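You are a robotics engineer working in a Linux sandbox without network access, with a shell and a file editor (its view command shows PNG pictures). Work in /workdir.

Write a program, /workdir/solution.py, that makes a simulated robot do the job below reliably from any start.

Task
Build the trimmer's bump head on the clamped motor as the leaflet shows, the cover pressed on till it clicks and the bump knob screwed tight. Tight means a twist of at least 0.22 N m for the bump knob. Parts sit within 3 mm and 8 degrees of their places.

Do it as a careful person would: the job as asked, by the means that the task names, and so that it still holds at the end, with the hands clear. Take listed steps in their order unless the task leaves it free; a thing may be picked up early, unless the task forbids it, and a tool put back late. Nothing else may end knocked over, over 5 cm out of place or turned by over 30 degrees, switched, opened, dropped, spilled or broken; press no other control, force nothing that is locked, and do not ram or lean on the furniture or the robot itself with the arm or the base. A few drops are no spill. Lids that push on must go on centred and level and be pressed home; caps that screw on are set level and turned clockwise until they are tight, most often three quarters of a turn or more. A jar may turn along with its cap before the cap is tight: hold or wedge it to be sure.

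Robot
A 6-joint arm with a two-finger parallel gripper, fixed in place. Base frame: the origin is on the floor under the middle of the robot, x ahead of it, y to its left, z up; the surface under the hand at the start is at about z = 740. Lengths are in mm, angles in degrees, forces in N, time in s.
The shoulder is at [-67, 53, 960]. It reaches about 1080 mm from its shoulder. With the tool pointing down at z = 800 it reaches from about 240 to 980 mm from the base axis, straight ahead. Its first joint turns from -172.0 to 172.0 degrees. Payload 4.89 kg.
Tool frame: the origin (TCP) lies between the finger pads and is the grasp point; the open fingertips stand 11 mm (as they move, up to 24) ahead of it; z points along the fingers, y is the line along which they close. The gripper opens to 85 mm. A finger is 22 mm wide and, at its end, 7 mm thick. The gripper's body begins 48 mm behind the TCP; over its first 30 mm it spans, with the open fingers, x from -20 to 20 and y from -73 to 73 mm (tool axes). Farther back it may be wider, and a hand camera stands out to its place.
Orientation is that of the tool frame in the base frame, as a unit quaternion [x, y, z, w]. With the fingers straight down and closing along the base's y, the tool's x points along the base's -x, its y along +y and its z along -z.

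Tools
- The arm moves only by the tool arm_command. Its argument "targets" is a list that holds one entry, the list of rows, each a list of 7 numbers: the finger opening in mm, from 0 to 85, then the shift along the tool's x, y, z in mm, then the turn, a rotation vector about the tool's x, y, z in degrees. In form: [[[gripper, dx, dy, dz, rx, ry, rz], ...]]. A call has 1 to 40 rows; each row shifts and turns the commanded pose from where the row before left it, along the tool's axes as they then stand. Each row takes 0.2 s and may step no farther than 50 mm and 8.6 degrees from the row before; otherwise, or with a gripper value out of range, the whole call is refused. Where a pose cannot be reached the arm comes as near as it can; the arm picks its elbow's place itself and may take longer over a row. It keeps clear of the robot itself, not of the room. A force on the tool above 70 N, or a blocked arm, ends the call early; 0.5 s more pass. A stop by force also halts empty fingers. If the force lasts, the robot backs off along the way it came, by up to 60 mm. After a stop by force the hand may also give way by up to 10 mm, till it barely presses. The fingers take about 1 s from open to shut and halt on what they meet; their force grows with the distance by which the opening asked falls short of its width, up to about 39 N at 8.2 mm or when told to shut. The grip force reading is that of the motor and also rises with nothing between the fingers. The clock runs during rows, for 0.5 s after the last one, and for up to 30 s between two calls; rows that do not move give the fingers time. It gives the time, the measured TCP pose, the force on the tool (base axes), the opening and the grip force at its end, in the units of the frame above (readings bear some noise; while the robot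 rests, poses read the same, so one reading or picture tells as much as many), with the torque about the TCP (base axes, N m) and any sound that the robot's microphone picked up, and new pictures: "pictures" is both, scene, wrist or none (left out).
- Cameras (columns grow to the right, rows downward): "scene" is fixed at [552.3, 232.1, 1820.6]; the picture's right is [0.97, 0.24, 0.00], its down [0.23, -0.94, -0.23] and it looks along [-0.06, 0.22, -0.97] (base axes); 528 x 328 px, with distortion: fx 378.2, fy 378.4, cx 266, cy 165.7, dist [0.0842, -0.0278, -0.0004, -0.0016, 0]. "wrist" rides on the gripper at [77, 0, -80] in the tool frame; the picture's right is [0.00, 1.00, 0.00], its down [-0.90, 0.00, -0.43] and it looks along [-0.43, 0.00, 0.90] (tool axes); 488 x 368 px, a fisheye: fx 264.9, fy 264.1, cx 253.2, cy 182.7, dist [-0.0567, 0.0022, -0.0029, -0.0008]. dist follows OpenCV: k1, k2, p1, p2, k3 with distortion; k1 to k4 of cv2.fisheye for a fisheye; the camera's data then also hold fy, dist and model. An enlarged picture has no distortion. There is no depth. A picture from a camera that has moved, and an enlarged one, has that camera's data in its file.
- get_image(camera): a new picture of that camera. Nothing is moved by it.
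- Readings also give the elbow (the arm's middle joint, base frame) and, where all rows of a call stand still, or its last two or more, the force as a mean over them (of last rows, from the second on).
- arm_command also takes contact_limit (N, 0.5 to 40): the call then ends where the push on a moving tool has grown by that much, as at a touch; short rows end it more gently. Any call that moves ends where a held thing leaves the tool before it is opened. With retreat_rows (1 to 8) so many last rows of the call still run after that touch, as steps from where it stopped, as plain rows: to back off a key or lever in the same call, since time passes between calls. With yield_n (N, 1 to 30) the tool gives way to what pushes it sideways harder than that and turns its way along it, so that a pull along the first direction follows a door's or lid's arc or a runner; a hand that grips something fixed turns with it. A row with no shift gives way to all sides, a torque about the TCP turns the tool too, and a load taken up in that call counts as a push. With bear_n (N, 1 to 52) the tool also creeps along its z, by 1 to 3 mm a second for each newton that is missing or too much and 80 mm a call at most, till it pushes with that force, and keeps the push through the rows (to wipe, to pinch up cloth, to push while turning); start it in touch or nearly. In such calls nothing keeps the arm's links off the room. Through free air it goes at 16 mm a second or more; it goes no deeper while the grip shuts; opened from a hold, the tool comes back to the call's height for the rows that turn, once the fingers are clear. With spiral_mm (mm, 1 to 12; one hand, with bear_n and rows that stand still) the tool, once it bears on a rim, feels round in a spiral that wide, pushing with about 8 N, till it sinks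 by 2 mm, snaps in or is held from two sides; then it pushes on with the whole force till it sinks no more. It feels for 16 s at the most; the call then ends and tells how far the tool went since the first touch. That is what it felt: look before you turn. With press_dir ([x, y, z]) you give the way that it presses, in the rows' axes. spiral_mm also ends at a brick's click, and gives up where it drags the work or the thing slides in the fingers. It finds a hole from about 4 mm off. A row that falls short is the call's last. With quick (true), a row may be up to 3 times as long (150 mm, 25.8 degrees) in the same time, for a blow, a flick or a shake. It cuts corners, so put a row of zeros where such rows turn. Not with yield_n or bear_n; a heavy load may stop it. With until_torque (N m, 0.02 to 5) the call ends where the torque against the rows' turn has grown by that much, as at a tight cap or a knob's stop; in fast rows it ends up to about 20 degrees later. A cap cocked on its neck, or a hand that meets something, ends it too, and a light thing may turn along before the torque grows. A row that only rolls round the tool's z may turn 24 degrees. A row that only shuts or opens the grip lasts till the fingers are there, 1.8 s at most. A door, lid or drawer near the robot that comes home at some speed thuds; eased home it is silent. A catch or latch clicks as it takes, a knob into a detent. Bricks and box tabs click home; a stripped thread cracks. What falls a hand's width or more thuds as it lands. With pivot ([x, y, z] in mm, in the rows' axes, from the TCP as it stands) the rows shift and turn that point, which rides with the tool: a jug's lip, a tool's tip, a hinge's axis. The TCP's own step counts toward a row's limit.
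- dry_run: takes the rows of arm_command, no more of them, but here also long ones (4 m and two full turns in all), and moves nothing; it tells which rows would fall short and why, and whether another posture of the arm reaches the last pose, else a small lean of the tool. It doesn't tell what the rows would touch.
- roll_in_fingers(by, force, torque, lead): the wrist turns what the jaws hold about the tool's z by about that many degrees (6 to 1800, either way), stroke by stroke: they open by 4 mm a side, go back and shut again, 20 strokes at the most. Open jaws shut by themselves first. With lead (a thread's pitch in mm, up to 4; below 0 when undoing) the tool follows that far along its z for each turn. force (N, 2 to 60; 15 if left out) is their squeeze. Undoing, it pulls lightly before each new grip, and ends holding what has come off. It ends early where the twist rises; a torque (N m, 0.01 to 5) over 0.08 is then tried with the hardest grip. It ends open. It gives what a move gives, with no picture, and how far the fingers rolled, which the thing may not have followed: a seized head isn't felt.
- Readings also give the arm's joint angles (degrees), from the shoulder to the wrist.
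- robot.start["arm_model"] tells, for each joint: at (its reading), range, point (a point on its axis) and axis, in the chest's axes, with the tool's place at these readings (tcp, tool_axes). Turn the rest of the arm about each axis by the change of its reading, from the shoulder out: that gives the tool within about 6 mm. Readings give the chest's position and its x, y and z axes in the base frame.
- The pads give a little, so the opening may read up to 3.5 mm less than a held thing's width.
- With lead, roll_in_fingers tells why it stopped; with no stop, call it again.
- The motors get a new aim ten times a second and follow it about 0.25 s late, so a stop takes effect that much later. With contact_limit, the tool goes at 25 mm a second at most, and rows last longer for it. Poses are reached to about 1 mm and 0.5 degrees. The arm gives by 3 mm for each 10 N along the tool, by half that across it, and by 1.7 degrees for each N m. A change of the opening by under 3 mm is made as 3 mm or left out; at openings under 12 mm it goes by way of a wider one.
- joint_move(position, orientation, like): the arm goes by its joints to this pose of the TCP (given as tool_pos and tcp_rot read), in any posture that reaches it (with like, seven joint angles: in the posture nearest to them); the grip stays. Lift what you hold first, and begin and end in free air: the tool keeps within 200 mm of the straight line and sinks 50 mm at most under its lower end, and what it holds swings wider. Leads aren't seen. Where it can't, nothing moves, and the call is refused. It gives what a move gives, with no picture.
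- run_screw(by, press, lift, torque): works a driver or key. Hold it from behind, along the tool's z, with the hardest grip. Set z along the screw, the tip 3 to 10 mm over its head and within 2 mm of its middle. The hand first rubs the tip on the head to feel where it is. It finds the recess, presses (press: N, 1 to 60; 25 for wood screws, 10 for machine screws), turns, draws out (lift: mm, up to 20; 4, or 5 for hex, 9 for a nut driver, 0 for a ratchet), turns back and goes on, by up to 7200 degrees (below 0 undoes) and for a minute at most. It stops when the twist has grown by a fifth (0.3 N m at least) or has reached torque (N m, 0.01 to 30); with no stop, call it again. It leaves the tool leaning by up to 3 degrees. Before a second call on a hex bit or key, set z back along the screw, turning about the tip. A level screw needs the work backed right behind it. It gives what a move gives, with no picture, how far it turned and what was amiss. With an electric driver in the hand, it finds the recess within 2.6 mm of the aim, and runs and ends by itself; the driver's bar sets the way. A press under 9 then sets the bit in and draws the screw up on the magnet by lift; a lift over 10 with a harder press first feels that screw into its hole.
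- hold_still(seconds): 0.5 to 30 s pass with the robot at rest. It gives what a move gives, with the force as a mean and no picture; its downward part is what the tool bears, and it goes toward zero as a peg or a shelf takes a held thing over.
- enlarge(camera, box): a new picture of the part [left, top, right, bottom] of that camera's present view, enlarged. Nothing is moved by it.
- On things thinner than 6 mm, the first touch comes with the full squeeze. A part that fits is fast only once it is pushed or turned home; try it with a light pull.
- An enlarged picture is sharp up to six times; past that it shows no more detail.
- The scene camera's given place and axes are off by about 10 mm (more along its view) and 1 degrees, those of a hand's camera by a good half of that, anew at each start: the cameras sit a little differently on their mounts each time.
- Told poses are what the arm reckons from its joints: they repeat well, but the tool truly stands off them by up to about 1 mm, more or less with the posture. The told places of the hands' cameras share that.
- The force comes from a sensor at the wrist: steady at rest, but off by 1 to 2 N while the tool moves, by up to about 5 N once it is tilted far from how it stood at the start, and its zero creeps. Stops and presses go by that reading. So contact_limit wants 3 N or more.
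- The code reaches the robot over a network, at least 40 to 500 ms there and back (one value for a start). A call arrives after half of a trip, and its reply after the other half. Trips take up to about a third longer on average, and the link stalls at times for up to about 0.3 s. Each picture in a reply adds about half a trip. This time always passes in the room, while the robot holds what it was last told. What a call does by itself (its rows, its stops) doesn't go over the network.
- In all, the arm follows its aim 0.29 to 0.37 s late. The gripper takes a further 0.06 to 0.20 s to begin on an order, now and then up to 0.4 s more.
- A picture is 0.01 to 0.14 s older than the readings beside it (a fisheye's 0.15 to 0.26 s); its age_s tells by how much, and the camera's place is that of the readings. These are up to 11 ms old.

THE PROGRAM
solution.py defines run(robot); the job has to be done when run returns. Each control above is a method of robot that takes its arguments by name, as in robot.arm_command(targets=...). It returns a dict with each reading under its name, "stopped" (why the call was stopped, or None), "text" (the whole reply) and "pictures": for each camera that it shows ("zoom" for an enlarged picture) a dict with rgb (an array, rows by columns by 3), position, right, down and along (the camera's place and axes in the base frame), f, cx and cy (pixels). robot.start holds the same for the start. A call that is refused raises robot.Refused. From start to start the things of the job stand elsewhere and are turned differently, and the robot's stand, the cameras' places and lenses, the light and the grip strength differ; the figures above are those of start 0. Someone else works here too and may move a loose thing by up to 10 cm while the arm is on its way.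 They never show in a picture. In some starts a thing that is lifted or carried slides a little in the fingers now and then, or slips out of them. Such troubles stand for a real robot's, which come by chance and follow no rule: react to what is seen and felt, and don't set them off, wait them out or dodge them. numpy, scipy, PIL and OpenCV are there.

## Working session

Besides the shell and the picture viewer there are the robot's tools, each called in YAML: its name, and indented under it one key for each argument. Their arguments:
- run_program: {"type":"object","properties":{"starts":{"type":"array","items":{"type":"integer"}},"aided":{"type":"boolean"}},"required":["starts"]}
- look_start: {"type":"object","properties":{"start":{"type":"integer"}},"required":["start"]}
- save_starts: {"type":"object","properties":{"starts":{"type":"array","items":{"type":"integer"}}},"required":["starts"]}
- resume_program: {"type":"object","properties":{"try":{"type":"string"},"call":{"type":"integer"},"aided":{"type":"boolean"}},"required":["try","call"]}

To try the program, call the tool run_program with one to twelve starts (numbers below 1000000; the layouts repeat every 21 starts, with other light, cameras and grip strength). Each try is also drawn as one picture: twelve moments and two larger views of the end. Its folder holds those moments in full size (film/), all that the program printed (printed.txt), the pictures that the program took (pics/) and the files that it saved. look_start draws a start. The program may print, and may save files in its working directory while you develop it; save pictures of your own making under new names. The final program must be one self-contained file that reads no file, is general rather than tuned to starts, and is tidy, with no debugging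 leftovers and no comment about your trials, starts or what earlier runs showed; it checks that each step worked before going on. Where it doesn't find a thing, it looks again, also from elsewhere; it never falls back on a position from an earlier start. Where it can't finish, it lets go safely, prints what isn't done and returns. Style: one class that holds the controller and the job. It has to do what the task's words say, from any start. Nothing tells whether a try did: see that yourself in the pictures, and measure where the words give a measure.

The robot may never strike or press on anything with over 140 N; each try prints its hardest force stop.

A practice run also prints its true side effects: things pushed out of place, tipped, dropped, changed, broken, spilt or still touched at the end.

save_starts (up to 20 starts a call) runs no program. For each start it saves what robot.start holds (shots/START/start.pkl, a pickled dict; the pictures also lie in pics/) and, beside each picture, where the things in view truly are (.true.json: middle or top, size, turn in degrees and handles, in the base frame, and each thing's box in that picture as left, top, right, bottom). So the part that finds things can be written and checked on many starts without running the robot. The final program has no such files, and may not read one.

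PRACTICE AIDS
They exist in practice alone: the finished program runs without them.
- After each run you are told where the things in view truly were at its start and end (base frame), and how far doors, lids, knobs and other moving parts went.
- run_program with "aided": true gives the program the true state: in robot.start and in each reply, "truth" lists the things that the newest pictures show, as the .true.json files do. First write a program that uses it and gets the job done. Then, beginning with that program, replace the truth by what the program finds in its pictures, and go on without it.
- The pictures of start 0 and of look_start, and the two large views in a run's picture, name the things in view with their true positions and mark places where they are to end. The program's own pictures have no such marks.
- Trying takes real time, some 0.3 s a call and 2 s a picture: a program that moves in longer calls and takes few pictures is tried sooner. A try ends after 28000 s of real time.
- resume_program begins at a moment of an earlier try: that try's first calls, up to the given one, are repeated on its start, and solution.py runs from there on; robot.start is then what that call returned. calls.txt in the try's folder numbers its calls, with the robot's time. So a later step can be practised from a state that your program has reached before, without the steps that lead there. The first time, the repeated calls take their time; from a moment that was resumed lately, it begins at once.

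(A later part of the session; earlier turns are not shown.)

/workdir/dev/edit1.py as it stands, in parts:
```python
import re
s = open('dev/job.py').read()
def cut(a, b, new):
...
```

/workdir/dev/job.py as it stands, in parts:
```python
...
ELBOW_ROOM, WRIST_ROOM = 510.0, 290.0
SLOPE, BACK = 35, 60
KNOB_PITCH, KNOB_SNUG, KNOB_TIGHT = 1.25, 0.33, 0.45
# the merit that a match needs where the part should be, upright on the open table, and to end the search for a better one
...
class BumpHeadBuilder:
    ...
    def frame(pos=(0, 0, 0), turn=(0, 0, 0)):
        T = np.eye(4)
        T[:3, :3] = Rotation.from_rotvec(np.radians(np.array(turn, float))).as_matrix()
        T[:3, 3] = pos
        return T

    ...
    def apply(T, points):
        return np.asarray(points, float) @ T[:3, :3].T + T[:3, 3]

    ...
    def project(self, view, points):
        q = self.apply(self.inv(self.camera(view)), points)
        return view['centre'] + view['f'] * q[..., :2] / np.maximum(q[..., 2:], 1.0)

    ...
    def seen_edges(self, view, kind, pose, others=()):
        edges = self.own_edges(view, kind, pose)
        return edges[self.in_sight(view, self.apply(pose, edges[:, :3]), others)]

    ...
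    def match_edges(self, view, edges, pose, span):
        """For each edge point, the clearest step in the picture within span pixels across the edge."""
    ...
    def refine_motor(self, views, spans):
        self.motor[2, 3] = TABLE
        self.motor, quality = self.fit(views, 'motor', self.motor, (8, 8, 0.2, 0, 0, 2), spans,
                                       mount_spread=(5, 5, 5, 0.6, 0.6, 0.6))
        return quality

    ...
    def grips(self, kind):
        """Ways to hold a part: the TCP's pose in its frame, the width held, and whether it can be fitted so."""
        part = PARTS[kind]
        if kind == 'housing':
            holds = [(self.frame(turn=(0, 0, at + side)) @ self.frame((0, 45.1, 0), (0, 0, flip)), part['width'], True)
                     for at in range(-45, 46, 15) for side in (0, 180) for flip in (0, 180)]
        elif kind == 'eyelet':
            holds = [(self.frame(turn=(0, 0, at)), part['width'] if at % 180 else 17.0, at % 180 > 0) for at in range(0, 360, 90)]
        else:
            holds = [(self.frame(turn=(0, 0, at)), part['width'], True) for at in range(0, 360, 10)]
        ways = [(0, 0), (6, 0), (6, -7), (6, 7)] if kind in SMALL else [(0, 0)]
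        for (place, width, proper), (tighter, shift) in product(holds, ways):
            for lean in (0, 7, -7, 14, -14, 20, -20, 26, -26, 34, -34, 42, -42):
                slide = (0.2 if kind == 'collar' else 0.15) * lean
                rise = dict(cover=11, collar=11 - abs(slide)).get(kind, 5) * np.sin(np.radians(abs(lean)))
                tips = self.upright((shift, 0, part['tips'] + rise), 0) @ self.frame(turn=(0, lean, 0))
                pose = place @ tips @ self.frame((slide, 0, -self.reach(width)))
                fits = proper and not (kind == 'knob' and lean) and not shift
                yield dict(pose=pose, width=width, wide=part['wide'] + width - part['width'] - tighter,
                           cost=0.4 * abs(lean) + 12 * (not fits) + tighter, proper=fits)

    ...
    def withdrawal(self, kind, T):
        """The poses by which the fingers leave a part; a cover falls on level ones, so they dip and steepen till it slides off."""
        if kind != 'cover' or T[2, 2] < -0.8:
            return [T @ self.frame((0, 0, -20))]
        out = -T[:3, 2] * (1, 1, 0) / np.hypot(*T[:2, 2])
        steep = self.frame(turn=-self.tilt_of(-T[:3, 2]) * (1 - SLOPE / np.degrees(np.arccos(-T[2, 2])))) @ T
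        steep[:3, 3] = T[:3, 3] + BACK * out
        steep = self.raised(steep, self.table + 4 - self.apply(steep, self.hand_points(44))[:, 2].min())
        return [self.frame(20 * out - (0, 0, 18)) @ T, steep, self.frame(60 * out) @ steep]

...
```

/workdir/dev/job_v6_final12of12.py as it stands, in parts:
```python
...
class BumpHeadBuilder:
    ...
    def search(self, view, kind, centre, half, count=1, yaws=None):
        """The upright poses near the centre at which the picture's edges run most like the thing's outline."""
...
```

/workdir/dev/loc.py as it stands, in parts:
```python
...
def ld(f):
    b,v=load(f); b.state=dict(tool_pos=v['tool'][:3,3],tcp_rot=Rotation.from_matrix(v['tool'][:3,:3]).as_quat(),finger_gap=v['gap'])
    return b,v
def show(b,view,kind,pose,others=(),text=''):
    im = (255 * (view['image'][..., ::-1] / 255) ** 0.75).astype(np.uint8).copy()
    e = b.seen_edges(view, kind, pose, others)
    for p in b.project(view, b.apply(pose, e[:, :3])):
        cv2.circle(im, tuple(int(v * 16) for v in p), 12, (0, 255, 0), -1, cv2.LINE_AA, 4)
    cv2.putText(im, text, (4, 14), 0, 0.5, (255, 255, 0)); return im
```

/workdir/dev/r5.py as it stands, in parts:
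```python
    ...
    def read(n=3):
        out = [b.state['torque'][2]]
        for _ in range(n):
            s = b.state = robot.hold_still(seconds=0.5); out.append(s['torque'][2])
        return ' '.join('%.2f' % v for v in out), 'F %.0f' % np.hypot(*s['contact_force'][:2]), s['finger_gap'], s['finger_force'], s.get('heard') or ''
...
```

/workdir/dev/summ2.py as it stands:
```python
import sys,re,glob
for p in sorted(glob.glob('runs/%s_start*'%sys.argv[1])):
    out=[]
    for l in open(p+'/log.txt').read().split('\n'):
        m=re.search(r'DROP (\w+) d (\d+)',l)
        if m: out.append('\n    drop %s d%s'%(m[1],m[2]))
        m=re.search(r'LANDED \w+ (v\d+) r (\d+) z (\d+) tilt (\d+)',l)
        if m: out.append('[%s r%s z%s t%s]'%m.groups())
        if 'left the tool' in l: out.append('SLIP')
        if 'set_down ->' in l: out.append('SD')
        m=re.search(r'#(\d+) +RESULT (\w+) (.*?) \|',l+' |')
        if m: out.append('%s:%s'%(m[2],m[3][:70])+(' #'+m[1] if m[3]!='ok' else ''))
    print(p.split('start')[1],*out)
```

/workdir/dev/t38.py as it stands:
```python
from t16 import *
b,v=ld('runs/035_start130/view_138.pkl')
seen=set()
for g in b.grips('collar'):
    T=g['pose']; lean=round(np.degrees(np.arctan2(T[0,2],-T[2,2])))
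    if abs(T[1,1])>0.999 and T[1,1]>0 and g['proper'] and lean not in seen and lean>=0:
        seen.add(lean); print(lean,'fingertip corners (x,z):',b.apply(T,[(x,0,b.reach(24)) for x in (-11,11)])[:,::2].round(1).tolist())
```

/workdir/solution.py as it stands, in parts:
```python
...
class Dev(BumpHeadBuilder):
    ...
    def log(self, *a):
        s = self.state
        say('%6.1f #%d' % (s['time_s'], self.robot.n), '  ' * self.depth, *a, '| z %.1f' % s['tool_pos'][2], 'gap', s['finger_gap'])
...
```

run_program:
  starts: [128,129,133,136]
  aided: true

```text
start 128: the program ran to its end; ended at 427 s after 315 calls; force stops 0; side effects: none; picture: runs/037_start128/film.png
truly, at the start (base frame, mm): spool housing middle [553.0, 590.0, 758.0], turned -31.0 degrees; line eyelet middle [804.0, 367.0, 748.0], turned 127.0 degrees; line eyelet middle [842.0, 499.0, 748.0], turned -98.0 degrees; coil spring middle [673.0, 375.0, 751.0], turned -128.0 degrees; thrust collar middle [702.0, 592.0, 744.0], turned -145.0 degrees; wound spool middle [725.0, 209.0, 763.0], turned -133.0 degrees; housing cover middle [420.0, 692.0, 749.0], turned 156.0 degrees; bump knob middle [827.0, 297.0, 753.0], turned 97.0 degrees
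truly, at the end (base frame, mm): spool housing middle [553.0, 590.0, 758.0], turned -31.0 degrees; line eyelet middle [804.0, 367.0, 748.0], turned 127.0 degrees; line eyelet middle [842.0, 499.0, 748.0], turned -98.0 degrees; coil spring middle [673.0, 375.0, 751.0], turned -128.0 degrees; thrust collar middle [702.0, 592.0, 744.0], turned -145.0 degrees; wound spool middle [725.0, 209.0, 763.0], turned -133.0 degrees; housing cover middle [425.0, 515.0, 749.0], turned 65.0 degrees; bump knob middle [827.0, 297.0, 753.0], turned 97.0 degrees

start 129: the program ran to its end; ended at 414 s after 343 calls; force stops 0; side effects: none; picture: runs/037_start129/film.png
truly, at the start (base frame, mm): spool housing middle [466.0, 467.0, 758.0], turned -151.0 degrees; line eyelet middle [498.0, 332.0, 748.0], turned -72.0 degrees; line eyelet middle [663.0, 553.0, 748.0], turned -68.0 degrees; coil spring middle [989.0, 238.0, 751.0], turned 27.0 degrees; thrust collar middle [926.0, 325.0, 744.0], turned -25.0 degrees; wound spool middle [705.0, 160.0, 763.0], turned -155.0 degrees; housing cover middle [394.0, 704.0, 749.0], turned -139.0 degrees; bump knob middle [603.0, 352.0, 753.0], turned -127.0 degrees
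truly, at the end (base frame, mm): spool housing middle [466.0, 467.0, 758.0], turned -151.0 degrees; line eyelet middle [498.0, 332.0, 748.0], turned -72.0 degrees; line eyelet middle [663.0, 553.0, 748.0], turned -68.0 degrees; coil spring middle [989.0, 238.0, 751.0], turned 27.0 degrees; thrust collar middle [926.0, 325.0, 744.0], turned -25.0 degrees; wound spool middle [705.0, 160.0, 763.0], turned -155.0 degrees; housing cover middle [463.0, 637.0, 749.0], turned 176.0 degrees; bump knob middle [603.0, 352.0, 753.0], turned -127.0 degrees; trimmer harness box middle [354.0, 919.0, 770.0], turned -41.0 degrees; leaflet middle [790.0, 774.0, 873.0], turned -55.0 degrees

start 133: the program ran to its end; ended at 451 s after 397 calls; force stops 0; side effects: none; picture: runs/037_start133/film.png
truly, at the start (base frame, mm): spool housing middle [475.0, 490.0, 758.0], turned -4.0 degrees; line eyelet middle [615.0, 685.0, 748.0], turned 127.0 degrees; line eyelet middle [668.0, 640.0, 748.0], turned 60.0 degrees; coil spring middle [865.0, 318.0, 751.0], turned -55.0 degrees; thrust collar middle [623.0, 352.0, 744.0], turned -178.0 degrees; wound spool middle [859.0, 498.0, 763.0], turned -41.0 degrees; housing cover middle [552.0, 752.0, 749.0], turned 147.0 degrees; bump knob middle [652.0, 273.0, 753.0], turned 45.0 degrees
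truly, at the end (base frame, mm): spool housing middle [475.0, 490.0, 758.0], turned -4.0 degrees; line eyelet middle [615.0, 685.0, 748.0], turned 127.0 degrees; line eyelet middle [668.0, 640.0, 748.0], turned 60.0 degrees; coil spring middle [865.0, 318.0, 751.0], turned -55.0 degrees; thrust collar middle [623.0, 352.0, 744.0], turned -178.0 degrees; wound spool middle [859.0, 498.0, 763.0], turned -41.0 degrees; housing cover middle [313.0, 646.0, 749.0], turned -161.0 degrees; bump knob middle [652.0, 273.0, 753.0], turned 45.0 degrees; trimmer harness box middle [354.0, 990.0, 770.0], turned -41.0 degrees

start 136: the program ran to its end; ended at 482 s after 314 calls; force stops 0; side effects: none; picture: runs/037_start136/film.png
truly, at the start (base frame, mm): spool housing middle [385.0, 431.0, 758.0], turned -166.0 degrees; line eyelet middle [449.0, 698.0, 748.0], turned -56.0 degrees; line eyelet middle [698.0, 582.0, 748.0], turned 66.0 degrees; coil spring middle [434.0, 616.0, 751.0], turned 156.0 degrees; thrust collar middle [563.0, 638.0, 744.0], turned -127.0 degrees; wound spool middle [677.0, 431.0, 763.0], turned 125.0 degrees; housing cover middle [302.0, 712.0, 749.0], turned 72.0 degrees; bump knob middle [777.0, 261.0, 753.0], turned -44.0 degrees
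truly, at the end (base frame, mm): spool housing middle [385.0, 431.0, 758.0], turned -166.0 degrees; line eyelet middle [449.0, 698.0, 748.0], turned -56.0 degrees; line eyelet middle [698.0, 582.0, 748.0], turned 66.0 degrees; coil spring middle [436.0, 616.0, 751.0], turned 156.0 degrees; thrust collar middle [563.0, 638.0, 744.0], turned -127.0 degrees; wound spool middle [677.0, 431.0, 763.0], turned 125.0 degrees; housing cover middle [500.0, 305.0, 749.0], turned 175.0 degrees; bump knob middle [777.0, 261.0, 753.0], turned -44.0 degrees; trimmer guard box middle [983.0, 205.0, 777.0], turned -48.0 degrees
```

```bash
cd /workdir && cp dev/job_v6_final12of12.py solution.py && for n in 128 129 133 136; do echo == $n; python3 - $n <<'EOF'
import re,sys
out=[]
for l in open('runs/037_start%s/log.txt'%sys.argv[1]):
    m=re.search(r'SHOT \w+ (\((\d+)|None)',l)
    if m: out.append(m[2] or '?')
    m=re.search(r'FLIP (.*?) \|',l)
    if m: out.append('=> '+m[1]+'\n')
    if 'pick -> False' in l: out.append('miss')
    if 'thud' in l: out.append('thud')
    m=re.search(r'TROUBLE (.*?) \|',l)
    if m: out.append('TROUBLE '+m[1]+'\n')
print(' ',*out)
EOF
done
```

```text
== 128
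  => spoil []
 55 35 0 0 0 => (25, 80) [0]
 => spoil []
 56 36 19 0 0 => (35, 60) [0]
 => spoil []
 180 180 180 180 180 => (45, 70) [180]

== 129
  => spoil [180]
 56 36 23 0 0 => (45, 70) [0]
 => spoil [180]
 57 37 0 0 0 => (25, 80) [0]
 => spoil [180]
 57 35 24 0 0 => (35, 60) [0]

== 133
  => spoil []
 55 36 0 0 0 => (25, 80) [0]
 TROUBLE the part slipped out of the fingers
 TROUBLE the part slipped out of the fingers
 TROUBLE the part slipped out of the fingers
 TROUBLE the part slipped out of the fingers
 => spoil [180]
 57 36 26 0 0 => (35, 60) [0]
 TROUBLE the part slipped out of the fingers

== 136
  => spoil [180]
 56 35 0 0 0 => (25, 80) [0]
 miss => spoil [180]
 55 35 30 0 0 => (35, 60) [0]
 => spoil [180]
 TROUBLE the part slipped out of the fingers
```

```bash
cd /workdir && for n in 133 136; do echo == $n; grep 'grip cover\|left the\|TROUBLE\|FLIP' runs/037_start$n/log.txt | sed 's/^ *[0-9.]* #[0-9]* *//' | cut -c1-120 | awk '{k=$1} k!="grip"{if(p)print p; p=""; print} k=="grip"{p=$0}' | grep -v TROUBLE; done; echo == 128; grep -B8 'SHOT open (180' runs/037_start128/log.txt | cut -c1-150
python3 - <<'EOF'
p='dev/job.py'; s=open(p).read()
s=s.replace("SLOPE, BACK = 35, 60\n","").replace("(1 - SLOPE /","(1 - 25 /").replace("T[:3, 3] + BACK * out","T[:3, 3] + 80 * out").replace("self.frame(60 * out) @ steep","self.frame(40 * out) @ steep")
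open(p,'w').write(s)
EOF
```

```text
== 133
grip cover twist -0 lean -42 room 28.5 proper True | z 830.1 gap 62.6
FLIP spoil [] | z 939.7 gap 85.3
grip cover twist 22 lean -40 room 19.7 proper False | z 832.8 gap 48.3
FLIP (25, 80) [0] | z 939.8 gap 85.3
grip cover twist -8 lean -42 room 18.1 proper True | z 829.9 gap 62.6
['stopped in row 4: the held thing left the tool'] [303.7, 615.9, 791.1] F [-1.9, -1.5, 1.6] gap 15.3
grip cover twist -8 lean -42 room 19.7 proper True | z 829.7 gap 62.6
['stopped in row 4: the held thing left the tool'] [305.4, 616.7, 791.1] F [-1.9, -1.1, 1.9] gap 20.7
grip cover twist -8 lean -42 room 19.8 proper True | z 829.9 gap 62.6
['stopped in row 4: the held thing left the tool'] [307.5, 616.9, 791.4] F [-2.5, -1.7, 1.8] gap 17.7
grip cover twist -5 lean -42 room 17.3 proper True | z 829.9 gap 62.6
['stopped in row 4: the held thing left the tool'] [309.1, 617.0, 791.2] F [-2.9, -1.2, 1.4] gap 13.6
grip cover twist -10 lean -42 room 23.3 proper True | z 829.5 gap 62.6
FLIP spoil [180] | z 939.9 gap 85.3
grip cover twist -11 lean -39 room 28.3 proper False | z 832.7 gap 48.3
FLIP (35, 60) [0] | z 940.1 gap 84.7
grip cover twist -8 lean -42 room 25.1 proper True | z 830.1 gap 61.9
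['stopped in row 4: the held thing left the tool'] [302.4, 620.6, 791.8] F [-2.8, -1.2, 1.4] gap 10.5
== 136
grip cover twist -2 lean -42 room 52.3 proper True | z 831.0 gap 62.4
FLIP spoil [180] | z 939.3 gap 85.2
grip cover twist 1 lean -40 room 34.9 proper False | z 834.6 gap 48.4
FLIP (25, 80) [0] | z 939.7 gap 85.2
grip cover twist 4 lean -42 room 54.1 proper True | z 830.3 gap 62.0
FLIP spoil [180] | z 939.6 gap 85.2
grip cover twist 1 lean -40 room 53.4 proper False | z 832.5 gap 48.4
FLIP (35, 60) [0] | z 939.8 gap 85.2
grip cover twist -3 lean -42 room 39.1 proper True | z 830.0 gap 62.4
FLIP spoil [180] | z 939.9 gap 85.2
grip cover twist -31 lean -40 room 31.0 proper False | z 833.7 gap 48.0
['stopped in row 12: the held thing left the tool'] [559.6, 290.8, 869.1] F [0.7, 0.9, 0.3] gap 0.0
== 128
 364.0 #270      note examine cover v40 m 1.62 tilt 179 [350.0, 602.0, 749.0]  | z 940.2 gap 85.3
 364.0 #270  scan cover -> None | z 940.2 gap 85.3
 364.0 #270  FLIP spoil [] | z 940.2 gap 85.3
 364.0 #270    grip cover twist -1 lean -40 room 92.9 proper False | z 940.2 gap 85.3
 378.1 #276      sight cover v41 m 1.17 moved [-3.1, -2.5, 0.1] tilt 179  | z 832.4 gap 48.1
 378.1 #276    grip cover twist -1 lean -40 room 92.9 proper False | z 832.4 gap 48.1
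 385.9 #281      sight cover v42 m 1.17 moved [-2.9, -2.9, -0.4] tilt 179  | z 793.0 gap 48.1
      #294 ['stopped in row 23: touch'] [389.8, 601.2, 800.0] F [1.1, -0.3, 1.6] gap 33.5
 408.7 #298    SHOT open (180, [425.0, 515.0, 749.0]) [390.0, 601.0, 800.0] | z 800.0 gap 44.3
```

```bash
cd /workdir && python3 - <<'EOF'
p='dev/job.py'; s=open(p).read()
a='''                slide = (0.2 if kind == 'collar' else 0.15) * lean
                rise = dict(cover=11, collar=11 - abs(slide)).get(kind, 5) * np.sin(np.radians(abs(lean)))
'''
b='''                slide, half = (0.2 * lean, 11 - 0.2 * abs(lean)) if kind in ('collar', 'cover') else (0.15 * lean, 5)
                rise = half * np.sin(np.radians(abs(lean)))
'''
assert a in s
open(p,'w').write(s.replace(a,b))
EOF
sed -i 's/^PLAN = .*/PLAN = dict(housing=(0.3, 20, 120), eyelet=(0.5, 5, 70), spring=(0.5, 10, 70), collar=(0.5, 10, 70), spool=(0.6, 30, 120), cover=(0.7, 30, 90), knob=(0.6, 15, 90))/' dev/drop2.py && cat dev/job.py dev/dbg3.py dev/drop2.py > solution.py && python3 -c "import ast;ast.parse(open('solution.py').read())"; export OMP_NUM_THREADS=1 OPENBLAS_NUM_THREADS=1; python3 dev/t38.py | tail -1; python3 dev/t35.py | grep -c cover
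```

```text
42 fingertip corners (x,z): [[14.4, 16.2], [-1.9, 1.5]]
8
```

run_program:
  starts: [131,132,134,135,137,138,139,140,141,142]
  aided: true

```text
start 131: the program ran to its end; ended at 1402 s after 545 calls; force stops 0; side effects: trimmer spool on the floor; picture: runs/038_start131/film.png
truly, at the start (base frame, mm): spool housing middle [504.0, 465.0, 758.0], turned -52.0 degrees; line eyelet middle [569.0, 669.0, 748.0], turned -138.0 degrees; line eyelet middle [533.0, 609.0, 748.0], turned 12.0 degrees; coil spring middle [728.0, 500.0, 751.0], turned 163.0 degrees; thrust collar middle [765.0, 327.0, 744.0], turned -111.0 degrees; wound spool middle [629.0, 350.0, 763.0], turned 71.0 degrees; housing cover middle [385.0, 730.0, 749.0], turned -54.0 degrees; bump knob middle [694.0, 418.0, 753.0], turned 148.0 degrees
truly, at the end (base frame, mm): spool housing middle [619.0, 548.0, 808.0], turned -45.0 degrees; line eyelet middle [587.0, 581.0, 810.0], turned -45.0 degrees; line eyelet middle [651.0, 516.0, 810.0], turned -45.0 degrees; thrust collar middle [619.0, 548.0, 825.0], turned 174.0 degrees; housing cover middle [385.0, 730.0, 749.0], turned -54.0 degrees; bump knob middle [694.0, 418.0, 753.0], turned 148.0 degrees; trimmer harness box middle [318.0, 1025.0, 770.0], turned -41.0 degrees
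Trouble with the housing: the part slipped out of the fingers.
Trouble with the eyelet: let go.
Trouble with the eyelet: let go.
Trouble with the eyelet: the part slipped out of the fingers.
Trouble with the collar: let go.
Trouble with the spool: let go.
built 5 calls 545

start 132: the program ran to its end; ended at 53 s after 50 calls; force stops 0; side effects: none; picture: runs/038_start132/film.png
truly, at the start (base frame, mm): spool housing middle [560.0, -421.0, 758.0], turned -22.0 degrees; line eyelet middle [745.0, -533.0, 748.0], turned -46.0 degrees; line eyelet middle [653.0, -509.0, 748.0], turned 88.0 degrees; coil spring middle [294.0, -574.0, 751.0], turned -28.0 degrees; thrust collar middle [493.0, -636.0, 744.0], turned -56.0 degrees; wound spool middle [444.0, -342.0, 763.0], turned 15.0 degrees; housing cover middle [582.0, -223.0, 749.0], turned 136.0 degrees; bump knob middle [383.0, -633.0, 753.0], turned 150.0 degrees
truly, at the end (base frame, mm): spool housing middle [560.0, -421.0, 758.0], turned -22.0 degrees; line eyelet middle [745.0, -533.0, 748.0], turned -46.0 degrees; coil spring middle [294.0, -574.0, 751.0], turned -28.0 degrees; thrust collar middle [493.0, -636.0, 744.0], turned -56.0 degrees; wound spool middle [444.0, -342.0, 763.0], turned 15.0 degrees; housing cover middle [582.0, -223.0, 749.0], turned 136.0 degrees; bump knob middle [383.0, -633.0, 753.0], turned 150.0 degrees; leaflet middle [609.0, -786.0, 873.0], turned -137.0 degrees
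Traceback (most recent call last):
  File "solution.py", line 1427, in run
    b.build()
    ~~~~~~~^^
  File "solution.py", line 1408, in build
    self.prepare()
    ~~~~~~~~~~~~^^
  File "solution.py", line 740, in prepare
    self.calibrate()
    ~~~~~~~~~~~~~~^^
  File "solution.py", line 727, in calibrate
    raise RuntimeError('the motor could not be measured')
RuntimeError: the motor could not be measured

start 134: the program ran to its end; ended at 2157 s after 669 calls; force stops 0; side effects: none; picture: runs/038_start134/film.png
truly, at the start (base frame, mm): spool housing middle [572.0, 637.0, 758.0], turned -32.0 degrees; line eyelet middle [633.0, 419.0, 748.0], turned 76.0 degrees; line eyelet middle [817.0, 530.0, 748.0], turned -169.0 degrees; coil spring middle [650.0, 596.0, 751.0], turned -43.0 degrees; thrust collar middle [846.0, 350.0, 744.0], turned -23.0 degrees; wound spool middle [744.0, 621.0, 763.0], turned -160.0 degrees; housing cover middle [415.0, 678.0, 749.0], turned -143.0 degrees; bump knob middle [755.0, 240.0, 753.0], turned 149.0 degrees
truly, at the end (base frame, mm): spool housing middle [689.0, 477.0, 808.0], turned -46.0 degrees; wound spool middle [689.0, 477.0, 818.0], turned 143.0 degrees; housing cover middle [689.0, 477.0, 830.0], turned -133.0 degrees; bump knob middle [694.0, 385.0, 755.0], turned -80.0 degrees
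Trouble with the eyelet: the part slipped out of the fingers.
Trouble with the spool: the part slipped out of the fingers.
Trouble with the spool: let go.
Trouble with the cover: let go.
Trouble with the knob: let go.
built 7 calls 670

start 135: the program ran to its end; ended at 915 s after 510 calls; force stops 0; side effects: none; picture: runs/038_start135/film.png
truly, at the start (base frame, mm): spool housing middle [450.0, 383.0, 758.0], turned -139.0 degrees; line eyelet middle [540.0, 792.0, 748.0], turned -177.0 degrees; coil spring middle [703.0, 463.0, 751.0], turned 92.0 degrees; thrust collar middle [577.0, 275.0, 744.0], turned -175.0 degrees; wound spool middle [763.0, 557.0, 763.0], turned 58.0 degrees; housing cover middle [290.0, 646.0, 749.0], turned 81.0 degrees; bump knob middle [835.0, 180.0, 753.0], turned 135.0 degrees
truly, at the end (base frame, mm): housing cover middle [583.0, 513.0, 830.0], turned 111.0 degrees; bump knob middle [583.0, 513.0, 853.0], turned -169.0 degrees; leaflet middle [845.0, 760.0, 873.0], turned -41.0 degrees
Trouble with the eyelet: let go.
Trouble with the collar: let go.
Trouble with the cover: let go.
Trouble with the knob: let go.
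built 8 calls 510

start 137: the program ran to its end; ended at 1282 s after 665 calls; force stops 0; side effects: none; picture: runs/038_start137/film.png
truly, at the start (base frame, mm): spool housing middle [505.0, 637.0, 758.0], turned 172.0 degrees; line eyelet middle [756.0, 608.0, 748.0], turned -150.0 degrees; line eyelet middle [595.0, 414.0, 748.0], turned -41.0 degrees; coil spring middle [838.0, 237.0, 751.0], turned 122.0 degrees; thrust collar middle [592.0, 507.0, 744.0], turned 125.0 degrees; wound spool middle [818.0, 359.0, 763.0], turned -120.0 degrees; housing cover middle [414.0, 822.0, 749.0], turned -19.0 degrees; bump knob middle [766.0, 481.0, 753.0], turned 36.0 degrees
truly, at the end (base frame, mm): spool housing middle [655.0, 583.0, 808.0], turned 134.0 degrees; housing cover middle [655.0, 583.0, 830.0], turned -127.0 degrees; bump knob middle [654.0, 583.0, 853.0], turned -153.0 degrees; leaflet middle [925.0, 747.0, 873.0], turned -31.0 degrees
Trouble with the housing: let go.
Trouble with the eyelet: let go.
Trouble with the spring: let go.
Trouble with the collar: let go.
Trouble with the spool: let go.
Trouble with the cover: let go.
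Trouble with the knob: let go.
built 8 calls 665

start 138: the program ran to its end; ended at 704 s after 493 calls; force stops 0; side effects: none; picture: runs/038_start138/film.png
truly, at the start (base frame, mm): spool housing middle [375.0, 431.0, 758.0], turned -20.0 degrees; line eyelet middle [295.0, 743.0, 748.0], turned 32.0 degrees; line eyelet middle [319.0, 786.0, 748.0], turned 54.0 degrees; coil spring middle [374.0, 784.0, 751.0], turned -62.0 degrees; thrust collar middle [626.0, 618.0, 744.0], turned -152.0 degrees; wound spool middle [751.0, 500.0, 763.0], turned 178.0 degrees; housing cover middle [102.0, 853.0, 749.0], turned -46.0 degrees; bump knob middle [629.0, 683.0, 753.0], turned 51.0 degrees
truly, at the end (base frame, mm): spool housing middle [400.0, 626.0, 808.0], turned 0.0 degrees; line eyelet middle [355.0, 626.0, 810.0], turned 0.0 degrees; line eyelet middle [445.0, 626.0, 810.0], turned 0.0 degrees; coil spring middle [399.0, 626.0, 810.0], turned -74.0 degrees; thrust collar middle [450.0, 632.0, 749.0], turned -10.0 degrees; wound spool middle [751.0, 500.0, 763.0], turned 178.0 degrees; housing cover middle [102.0, 853.0, 749.0], turned -46.0 degrees; bump knob middle [629.0, 683.0, 753.0], turned 51.0 degrees; leaflet middle [443.0, 948.0, 873.0], turned -5.0 degrees
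Trouble with the collar: let go.
built 4 calls 494

start 139: the program ran to its end; ended at 553 s after 454 calls; force stops 0; side effects: none; picture: runs/038_start139/film.png
truly, at the start (base frame, mm): spool housing middle [470.0, 675.0, 758.0], turned -52.0 degrees; line eyelet middle [615.0, 612.0, 748.0], turned 33.0 degrees; line eyelet middle [705.0, 388.0, 748.0], turned -170.0 degrees; coil spring middle [577.0, 646.0, 751.0], turned 150.0 degrees; thrust collar middle [455.0, 471.0, 744.0], turned -43.0 degrees; wound spool middle [805.0, 224.0, 763.0], turned -28.0 degrees; housing cover middle [298.0, 571.0, 749.0], turned -3.0 degrees; bump knob middle [792.0, 411.0, 753.0], turned -89.0 degrees
truly, at the end (base frame, mm): spool housing middle [584.0, 512.0, 808.0], turned 134.0 degrees; line eyelet middle [615.0, 479.0, 810.0], turned -46.0 degrees; line eyelet middle [552.0, 546.0, 810.0], turned 134.0 degrees; coil spring middle [597.0, 564.0, 755.0], turned -137.0 degrees; thrust collar middle [455.0, 471.0, 744.0], turned -43.0 degrees; wound spool middle [805.0, 224.0, 763.0], turned -28.0 degrees; housing cover middle [298.0, 571.0, 749.0], turned -3.0 degrees; bump knob middle [792.0, 411.0, 753.0], turned -89.0 degrees
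Trouble with the housing: let go.
Trouble with the spring: let go.
Trouble with the spring: there is no way to take hold of it.
Trouble with the spring: there is no way to take hold of it.
Trouble with the spring: there is no way to take hold of it.
built 3 calls 455

start 140: the program ran to its end; ended at 803 s after 325 calls; force stops 0; side effects: none; picture: runs/038_start140/film.png
truly, at the start (base frame, mm): spool housing middle [503.0, 323.0, 758.0], turned 130.0 degrees; line eyelet middle [743.0, 316.0, 748.0], turned 100.0 degrees; line eyelet middle [650.0, 207.0, 748.0], turned -165.0 degrees; coil spring middle [873.0, 287.0, 751.0], turned -20.0 degrees; thrust collar middle [988.0, 296.0, 744.0], turned -156.0 degrees; wound spool middle [791.0, 179.0, 763.0], turned -40.0 degrees; housing cover middle [520.0, 522.0, 749.0], turned -107.0 degrees; bump knob middle [932.0, 125.0, 753.0], turned -16.0 degrees; trimmer harness box middle [354.0, 849.0, 770.0], turned -41.0 degrees
truly, at the end (base frame, mm): housing cover middle [654.0, 372.0, 830.0], turned -53.0 degrees; bump knob middle [654.0, 371.0, 853.0], turned 21.0 degrees; leaflet middle [812.0, 617.0, 873.0], turned -54.0 degrees
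Trouble with the spool: let go.
Trouble with the cover: let go.
built 8 calls 325

start 141: the program ran to its end; ended at 1646 s after 729 calls; force stops 1, the hardest at 71 N; side effects: none; picture: runs/038_start141/film.png
truly, at the start (base frame, mm): spool housing middle [598.0, 722.0, 758.0], turned -49.0 degrees; line eyelet middle [709.0, 655.0, 748.0], turned -142.0 degrees; line eyelet middle [459.0, 490.0, 748.0], turned 123.0 degrees; coil spring middle [517.0, 555.0, 751.0], turned -57.0 degrees; thrust collar middle [667.0, 325.0, 744.0], turned -96.0 degrees; wound spool middle [833.0, 369.0, 763.0], turned -58.0 degrees; housing cover middle [382.0, 668.0, 749.0], turned -143.0 degrees; bump knob middle [804.0, 247.0, 753.0], turned 68.0 degrees
truly, at the end (base frame, mm): line eyelet middle [687.0, 480.0, 810.0], turned -45.0 degrees; wound spool middle [654.0, 513.0, 818.0], turned 132.0 degrees; housing cover middle [654.0, 513.0, 830.0], turned 36.0 degrees; leaflet middle [864.0, 769.0, 873.0], turned -48.0 degrees
Trouble with the housing: let go.
Trouble with the eyelet: let go.
Trouble with the eyelet: let go.
Trouble with the collar: let go.
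Trouble with the cover: let go.
Trouble with the knob: let go.
built 7 calls 730

start 142: the program ran to its end; ended at 1248 s after 708 calls; force stops 0; side effects: none; picture: runs/038_start142/film.png
truly, at the start (base frame, mm): spool housing middle [443.0, 485.0, 758.0], turned 147.0 degrees; line eyelet middle [409.0, 670.0, 748.0], turned 40.0 degrees; line eyelet middle [606.0, 387.0, 748.0], turned 66.0 degrees; coil spring middle [616.0, 326.0, 751.0], turned -29.0 degrees; thrust collar middle [913.0, 303.0, 744.0], turned 165.0 degrees; wound spool middle [824.0, 472.0, 763.0], turned 72.0 degrees; housing cover middle [490.0, 769.0, 749.0], turned -150.0 degrees; bump knob middle [849.0, 338.0, 753.0], turned 80.0 degrees
truly, at the end (base frame, mm): housing cover middle [690.0, 478.0, 830.0], turned 102.0 degrees; bump knob middle [689.0, 478.0, 853.0], turned 81.0 degrees; leaflet middle [907.0, 736.0, 873.0], turned -63.0 degrees
Trouble with the eyelet: let go.
Trouble with the eyelet: let go.
Trouble with the spring: let go.
Trouble with the collar: let go.
Trouble with the spool: let go.
Trouble with the cover: let go.
built 8 calls 708
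```

```bash
cd /workdir && cp dev/job_v6_final12of12.py solution.py && python3 dev/summ2.py 038; echo; cut -c1-200 runs/038_start132/log.txt; ls runs/038_start132 | head -30; cut -c1-110 runs/038_start132/calls.txt | sed -n '18,52p'
```

```text
131 SLIP housing:ok 
    drop eyelet d34 [v37 r131 z8 t0] [v37 r34 z63 t180] SD eyelet:ok 
    drop eyelet d66 [v67 r116 z8 t0] [v67 r45 z70 t180] SLIP SD eyelet:ok spring:ok 
    drop collar d63 [v89 r80 z7 t166] collar:ok 
    drop spool d58 spool:FAILED RuntimeError('the spool was not found') #545
132
134 housing:ok eyelet:ok SLIP eyelet:ok spring:ok collar:ok SLIP 
    drop spool d118 [v56 r113 z22 t0] spool:ok 
    drop cover d59 [v66 r70 z50 t64] cover:ok 
    drop knob d76 [v89 r93 z14 t165] knob:FAILED TimeoutError('call limit') #670
135 housing:ok eyelet:ok 
    drop eyelet d9 [v33 r43 z70 t0] [v33 r33 z62 t180] SD eyelet:ok spring:ok 
    drop collar d47 [v69 r65 z9 t0] collar:ok spool:ok 
    drop cover d72 [v106 r74 z50 t61] cover:ok 
    drop knob d23 [v116 r302 z13 t0] knob:ok
137 
    drop housing d99 [v23 r124 z21 t3] housing:ok SD 
    drop eyelet d66 [v36 r135 z6 t90] [v36 r178 z8 t0] SD eyelet:ok eyelet:ok 
    drop spring d14 [v54 r28 z64 t90] SD SD spring:ok 
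    drop collar d50 [v90 r69 z4 t0] collar:ok 
    drop spool d77 [v100 r100 z26 t5] spool:ok 
    drop cover d50 [v110 r67 z52 t68] cover:ok 
    drop knob d81 [v120 r115 z13 t0] knob:ok
138 housing:ok eyelet:ok eyelet:ok spring:ok 
    drop collar d32 [v47 r51 z10 t180] collar:FAILED TimeoutError('call limit') #494
139 
    drop housing d35 [v23 r137 z18 t0] housing:ok eyelet:ok eyelet:ok 
    drop spring d56 [v43 r53 z15 t90] spring:FAILED TimeoutError('call limit') #455
140 housing:ok eyelet:ok eyelet:ok spring:ok collar:ok 
    drop spool d46 [v48 r282 z23 t0] spool:ok 
    drop cover d82 [v58 r106 z12 t3] cover:ok knob:ok
141 
    drop housing d110 [v23 r160 z19 t0] housing:ok SD 
    drop eyelet d30 [v36 r86 z7 t90] [v36 r195 z9 t0] SD eyelet:ok 
    drop eyelet d21 [v49 r45 z71 t180] [v49 r75 z14 t0] eyelet:ok spring:ok 
    drop collar d69 [v85 r92 z5 t0] collar:ok spool:ok 
    drop cover d56 [v100 r130 z10 t0] cover:ok 
    drop knob d26 [v110 r703 z17 t90] knob:FAILED TimeoutError('call limit') #730
142 housing:ok 
    drop eyelet d61 [v28 r339 z9 t0] [v28 r83 z9 t0] eyelet:ok 
    drop eyelet d35 [v38 r93 z9 t0] [v38 r46 z71 t0] SD eyelet:ok 
    drop spring d55 [v51 r75 z12 t0] spring:ok 
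    drop collar d61 [v66 r56 z10 t180] collar:ok 
    drop spool d34 [v116 r203 z43 t44] spool:ok 
    drop cover d46 [v126 r164 z10 t180] SD SD SD SD cover:ok knob:ok

   3.2 #18  leaflet [72.8 220.7 0.0 | 0.0 0.0 -1.5] | z 1039.6 gap 85.2
  52.0 #50  motor q 0.41 19 mount [6.4 4.3 -3.7 | -0.0 1.0 -0.2] at [442.3 -498.8 739.8 | -0.0 -0.0 -134.5] | z 877.2 gap 85.2
calls.txt
film
film.png
log.txt
pics
printed.txt
solution.py
view_001.pkl
view_002.pkl
view_003.pkl
view_004.pkl
view_005.pkl
view_006.pkl
view_007.pkl
view_008.pkl
view_009.pkl
view_010.pkl
view_011.pkl
view_012.pkl
view_013.pkl
view_014.pkl
view_015.pkl
view_016.pkl
view_017.pkl
view_018.pkl
view_019.pkl
view_020.pkl
18 5.8 s enlarge
19 18.8 s arm_command
20 19.7 s arm_command
21 19.8 s enlarge
22 22.2 s arm_command
23 22.3 s enlarge
24 22.6 s enlarge
25 24.8 s arm_command
26 24.9 s enlarge
27 25.1 s enlarge
28 27.5 s arm_command
29 27.6 s enlarge
30 28.0 s enlarge
31 30.6 s arm_command
32 30.7 s enlarge
33 31.1 s enlarge
34 35.5 s arm_command
35 36.4 s arm_command
36 36.5 s enlarge
37 36.9 s enlarge
38 40.3 s arm_command
39 40.4 s enlarge
40 40.9 s enlarge
41 43.5 s arm_command
42 43.5 s enlarge
43 44.0 s enlarge
44 46.5 s arm_command
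45 46.5 s enlarge
46 47.1 s enlarge
47 51.1 s arm_command
48 52.0 s arm_command
49 52.1 s enlarge
50 52.7 s enlarge
```

```bash
cd /workdir && grep -n -m1 -B14 -A3 'hardest at' runs/038_start141/log.txt | cut -c1-230
```

```text
156-1095.8 #516    scan knob -> None | z 939.6 gap 85.0
157-1170.7 #521        note examine knob v143 m 0.86 tilt 130 [627.0, 717.0, 760.0] true-est [727.2, -153.4, -4.4] tilt 90 yaw 45.0 | z 939.2 gap 85.0
158-1170.7 #521    scan knob -> None | z 939.2 gap 85.0
159-1224.0 #523        note examine knob v144 m 1.93 tilt 1 [652.0, 512.0, 833.0] true-est [702.5, 52.2, -77.4] tilt 90 yaw 45.0 | z 984.0 gap 85.0
160-1224.0 #523    look_on_head knob -> None | z 984.0 gap 85.0
161-1224.0 #523      grip knob twist -21 lean 1 room -0.0 proper True | z 984.0 gap 85.0
162-1232.9 #527        sight knob v145 m 1.93 moved [-0.1, 0.8, -0.8] tilt 0 true-est [702.5, 51.3, -76.6] tilt 90 yaw 45.0 | z 910.1 gap 58.5
163-1232.9 #527      grip knob twist 3 lean -0 room -0.7 proper True | z 910.1 gap 58.5
164-1239.4 #530        sight knob v146 m 1.92 moved [0.2, -0.6, -0.6] tilt 0 true-est [702.3, 52.0, -76.0] tilt 90 yaw 45.0 | z 871.3 gap 58.5
165-      #534 ['stopped in row 7: touch'] [650.9, 512.1, 848.7] F [0.8, 0.4, 0.8] gap 58.5
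166-1252.9 #538        measure_held knob v147 m 1.53 moved [0.2, 0.3, -0.5] tilt 0 true-est [701.2, 50.5, -126.1] tilt 90 yaw 45.0 | z 901.2 gap 48.8
167-1265.5 #546      measure_held knob v148 m 1.49 moved [0.1, 0.0, -0.0] tilt 1 true-est [701.5, 50.6, -95.3] tilt 90 yaw 45.0 | z 870.4 gap 48.8
168-1265.5 #546    lowered knob True [0.0 -1.0 -1.7 | -0.6 -1.2 -1.6] | z 870.4 gap 48.8
169-      #556 ['strokes: 0', 'stopped: the grip shut on nothing'] [653.5, 513.6, 873.9] F [2.2, -4.8, 12.3] gap 9.0
170:      #561 ['stops so far: 1, the hardest at 71 N', 'stopped in row 1: the force on the tool passed its limit at 71 N (the readings are from after the stop)'] [654.1, 513.0, 873.8] F [-3.7, -3.9, 7.4] gap 7.4
171-1345.6 #596      tight False 39 [0.09, 0.12, 0.06, 0.09, 0.08, 0.1, 0.07, 0.05, 0.06, 0.07, 0.05, 0.02, -0.05, 0.21, 0.19, 0.01] | z 867.8 gap 59.7
172-      #604 ['stops so far: 1, the hardest at 71 N', 'strokes: 4', 'stopped: it turns too hard, or the strokes slip, at about 0.27 N m'] [653.8, 512.9, 867.1] F [1.1, 0.9, 0.5] gap 14.4
173-1431.7 #638      tight False 33 [0.18, 0.15, 0.25, 0.29, 0.23, 0.22, 0.2, 0.21, 0.17, 0.18, 0.25, 0.23, 0.23, 0.22, 0.18, 0.02] | z 866.3 gap 60.5
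```

```bash
cd /workdir && export OMP_NUM_THREADS=1 OPENBLAS_NUM_THREADS=1 && grep -h "motor q" runs/0[23]*/log.txt | sed 's/.*motor q \([0-9.]*\).*/\1/' | sort | uniq -c | head -12 | tr '\n' ';'; echo; grep -H "motor q" runs/0[23]*_start{48,69,90,111}/log.txt 2>/dev/null | cut -c1-170; cat > dev/t39.py <<'EOF'
from t16 import *
fs=sorted(glob.glob('runs/038_start132/view_*.pkl'))
b,last=ld(fs[-1]); views=[ld(f)[1] for f in fs[1:]]
b.refine_motor(views,(5,3,2,2))
ims=[]
for v in views:
    e=b.seen_edges(v,'motor',b.motor); f,n,w=b.match_edges(v,e,b.motor,2); px=b.project(v,b.apply(b.motor,e[:,:3]))
    q=np.mean((w>0.1)*(np.linalg.norm(f-px,axis=1)<1.3))
    ims.append(cv2.resize(show(b,v,'motor',b.motor,text='v%d q %.2f clear %.2f'%(v['id'],q,np.mean(w>0.1))),(320,320)))
cv2.imwrite('v/a.png',np.vstack([np.hstack(ims[i:i+4]) for i in (0,4,8)]))
EOF
python3 dev/t39.py
```

```text
      1 0.41;      1 0.67;      1 0.74;      2 0.76;      1 0.78;      2 0.79;      1 0.80;      5 0.81;      3 0.82;      5 0.83;      3 0.84;     10 0.85;
runs/029_start90/log.txt:  56.5 #49  motor q 0.88 19 mount [-1.1 -2.9 0.3 | -0.6 -0.1 0.3] at [442.7 -512.5 738.5 | -0.0 -0.0 -134.9] | z 875.7 gap 85.3
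```

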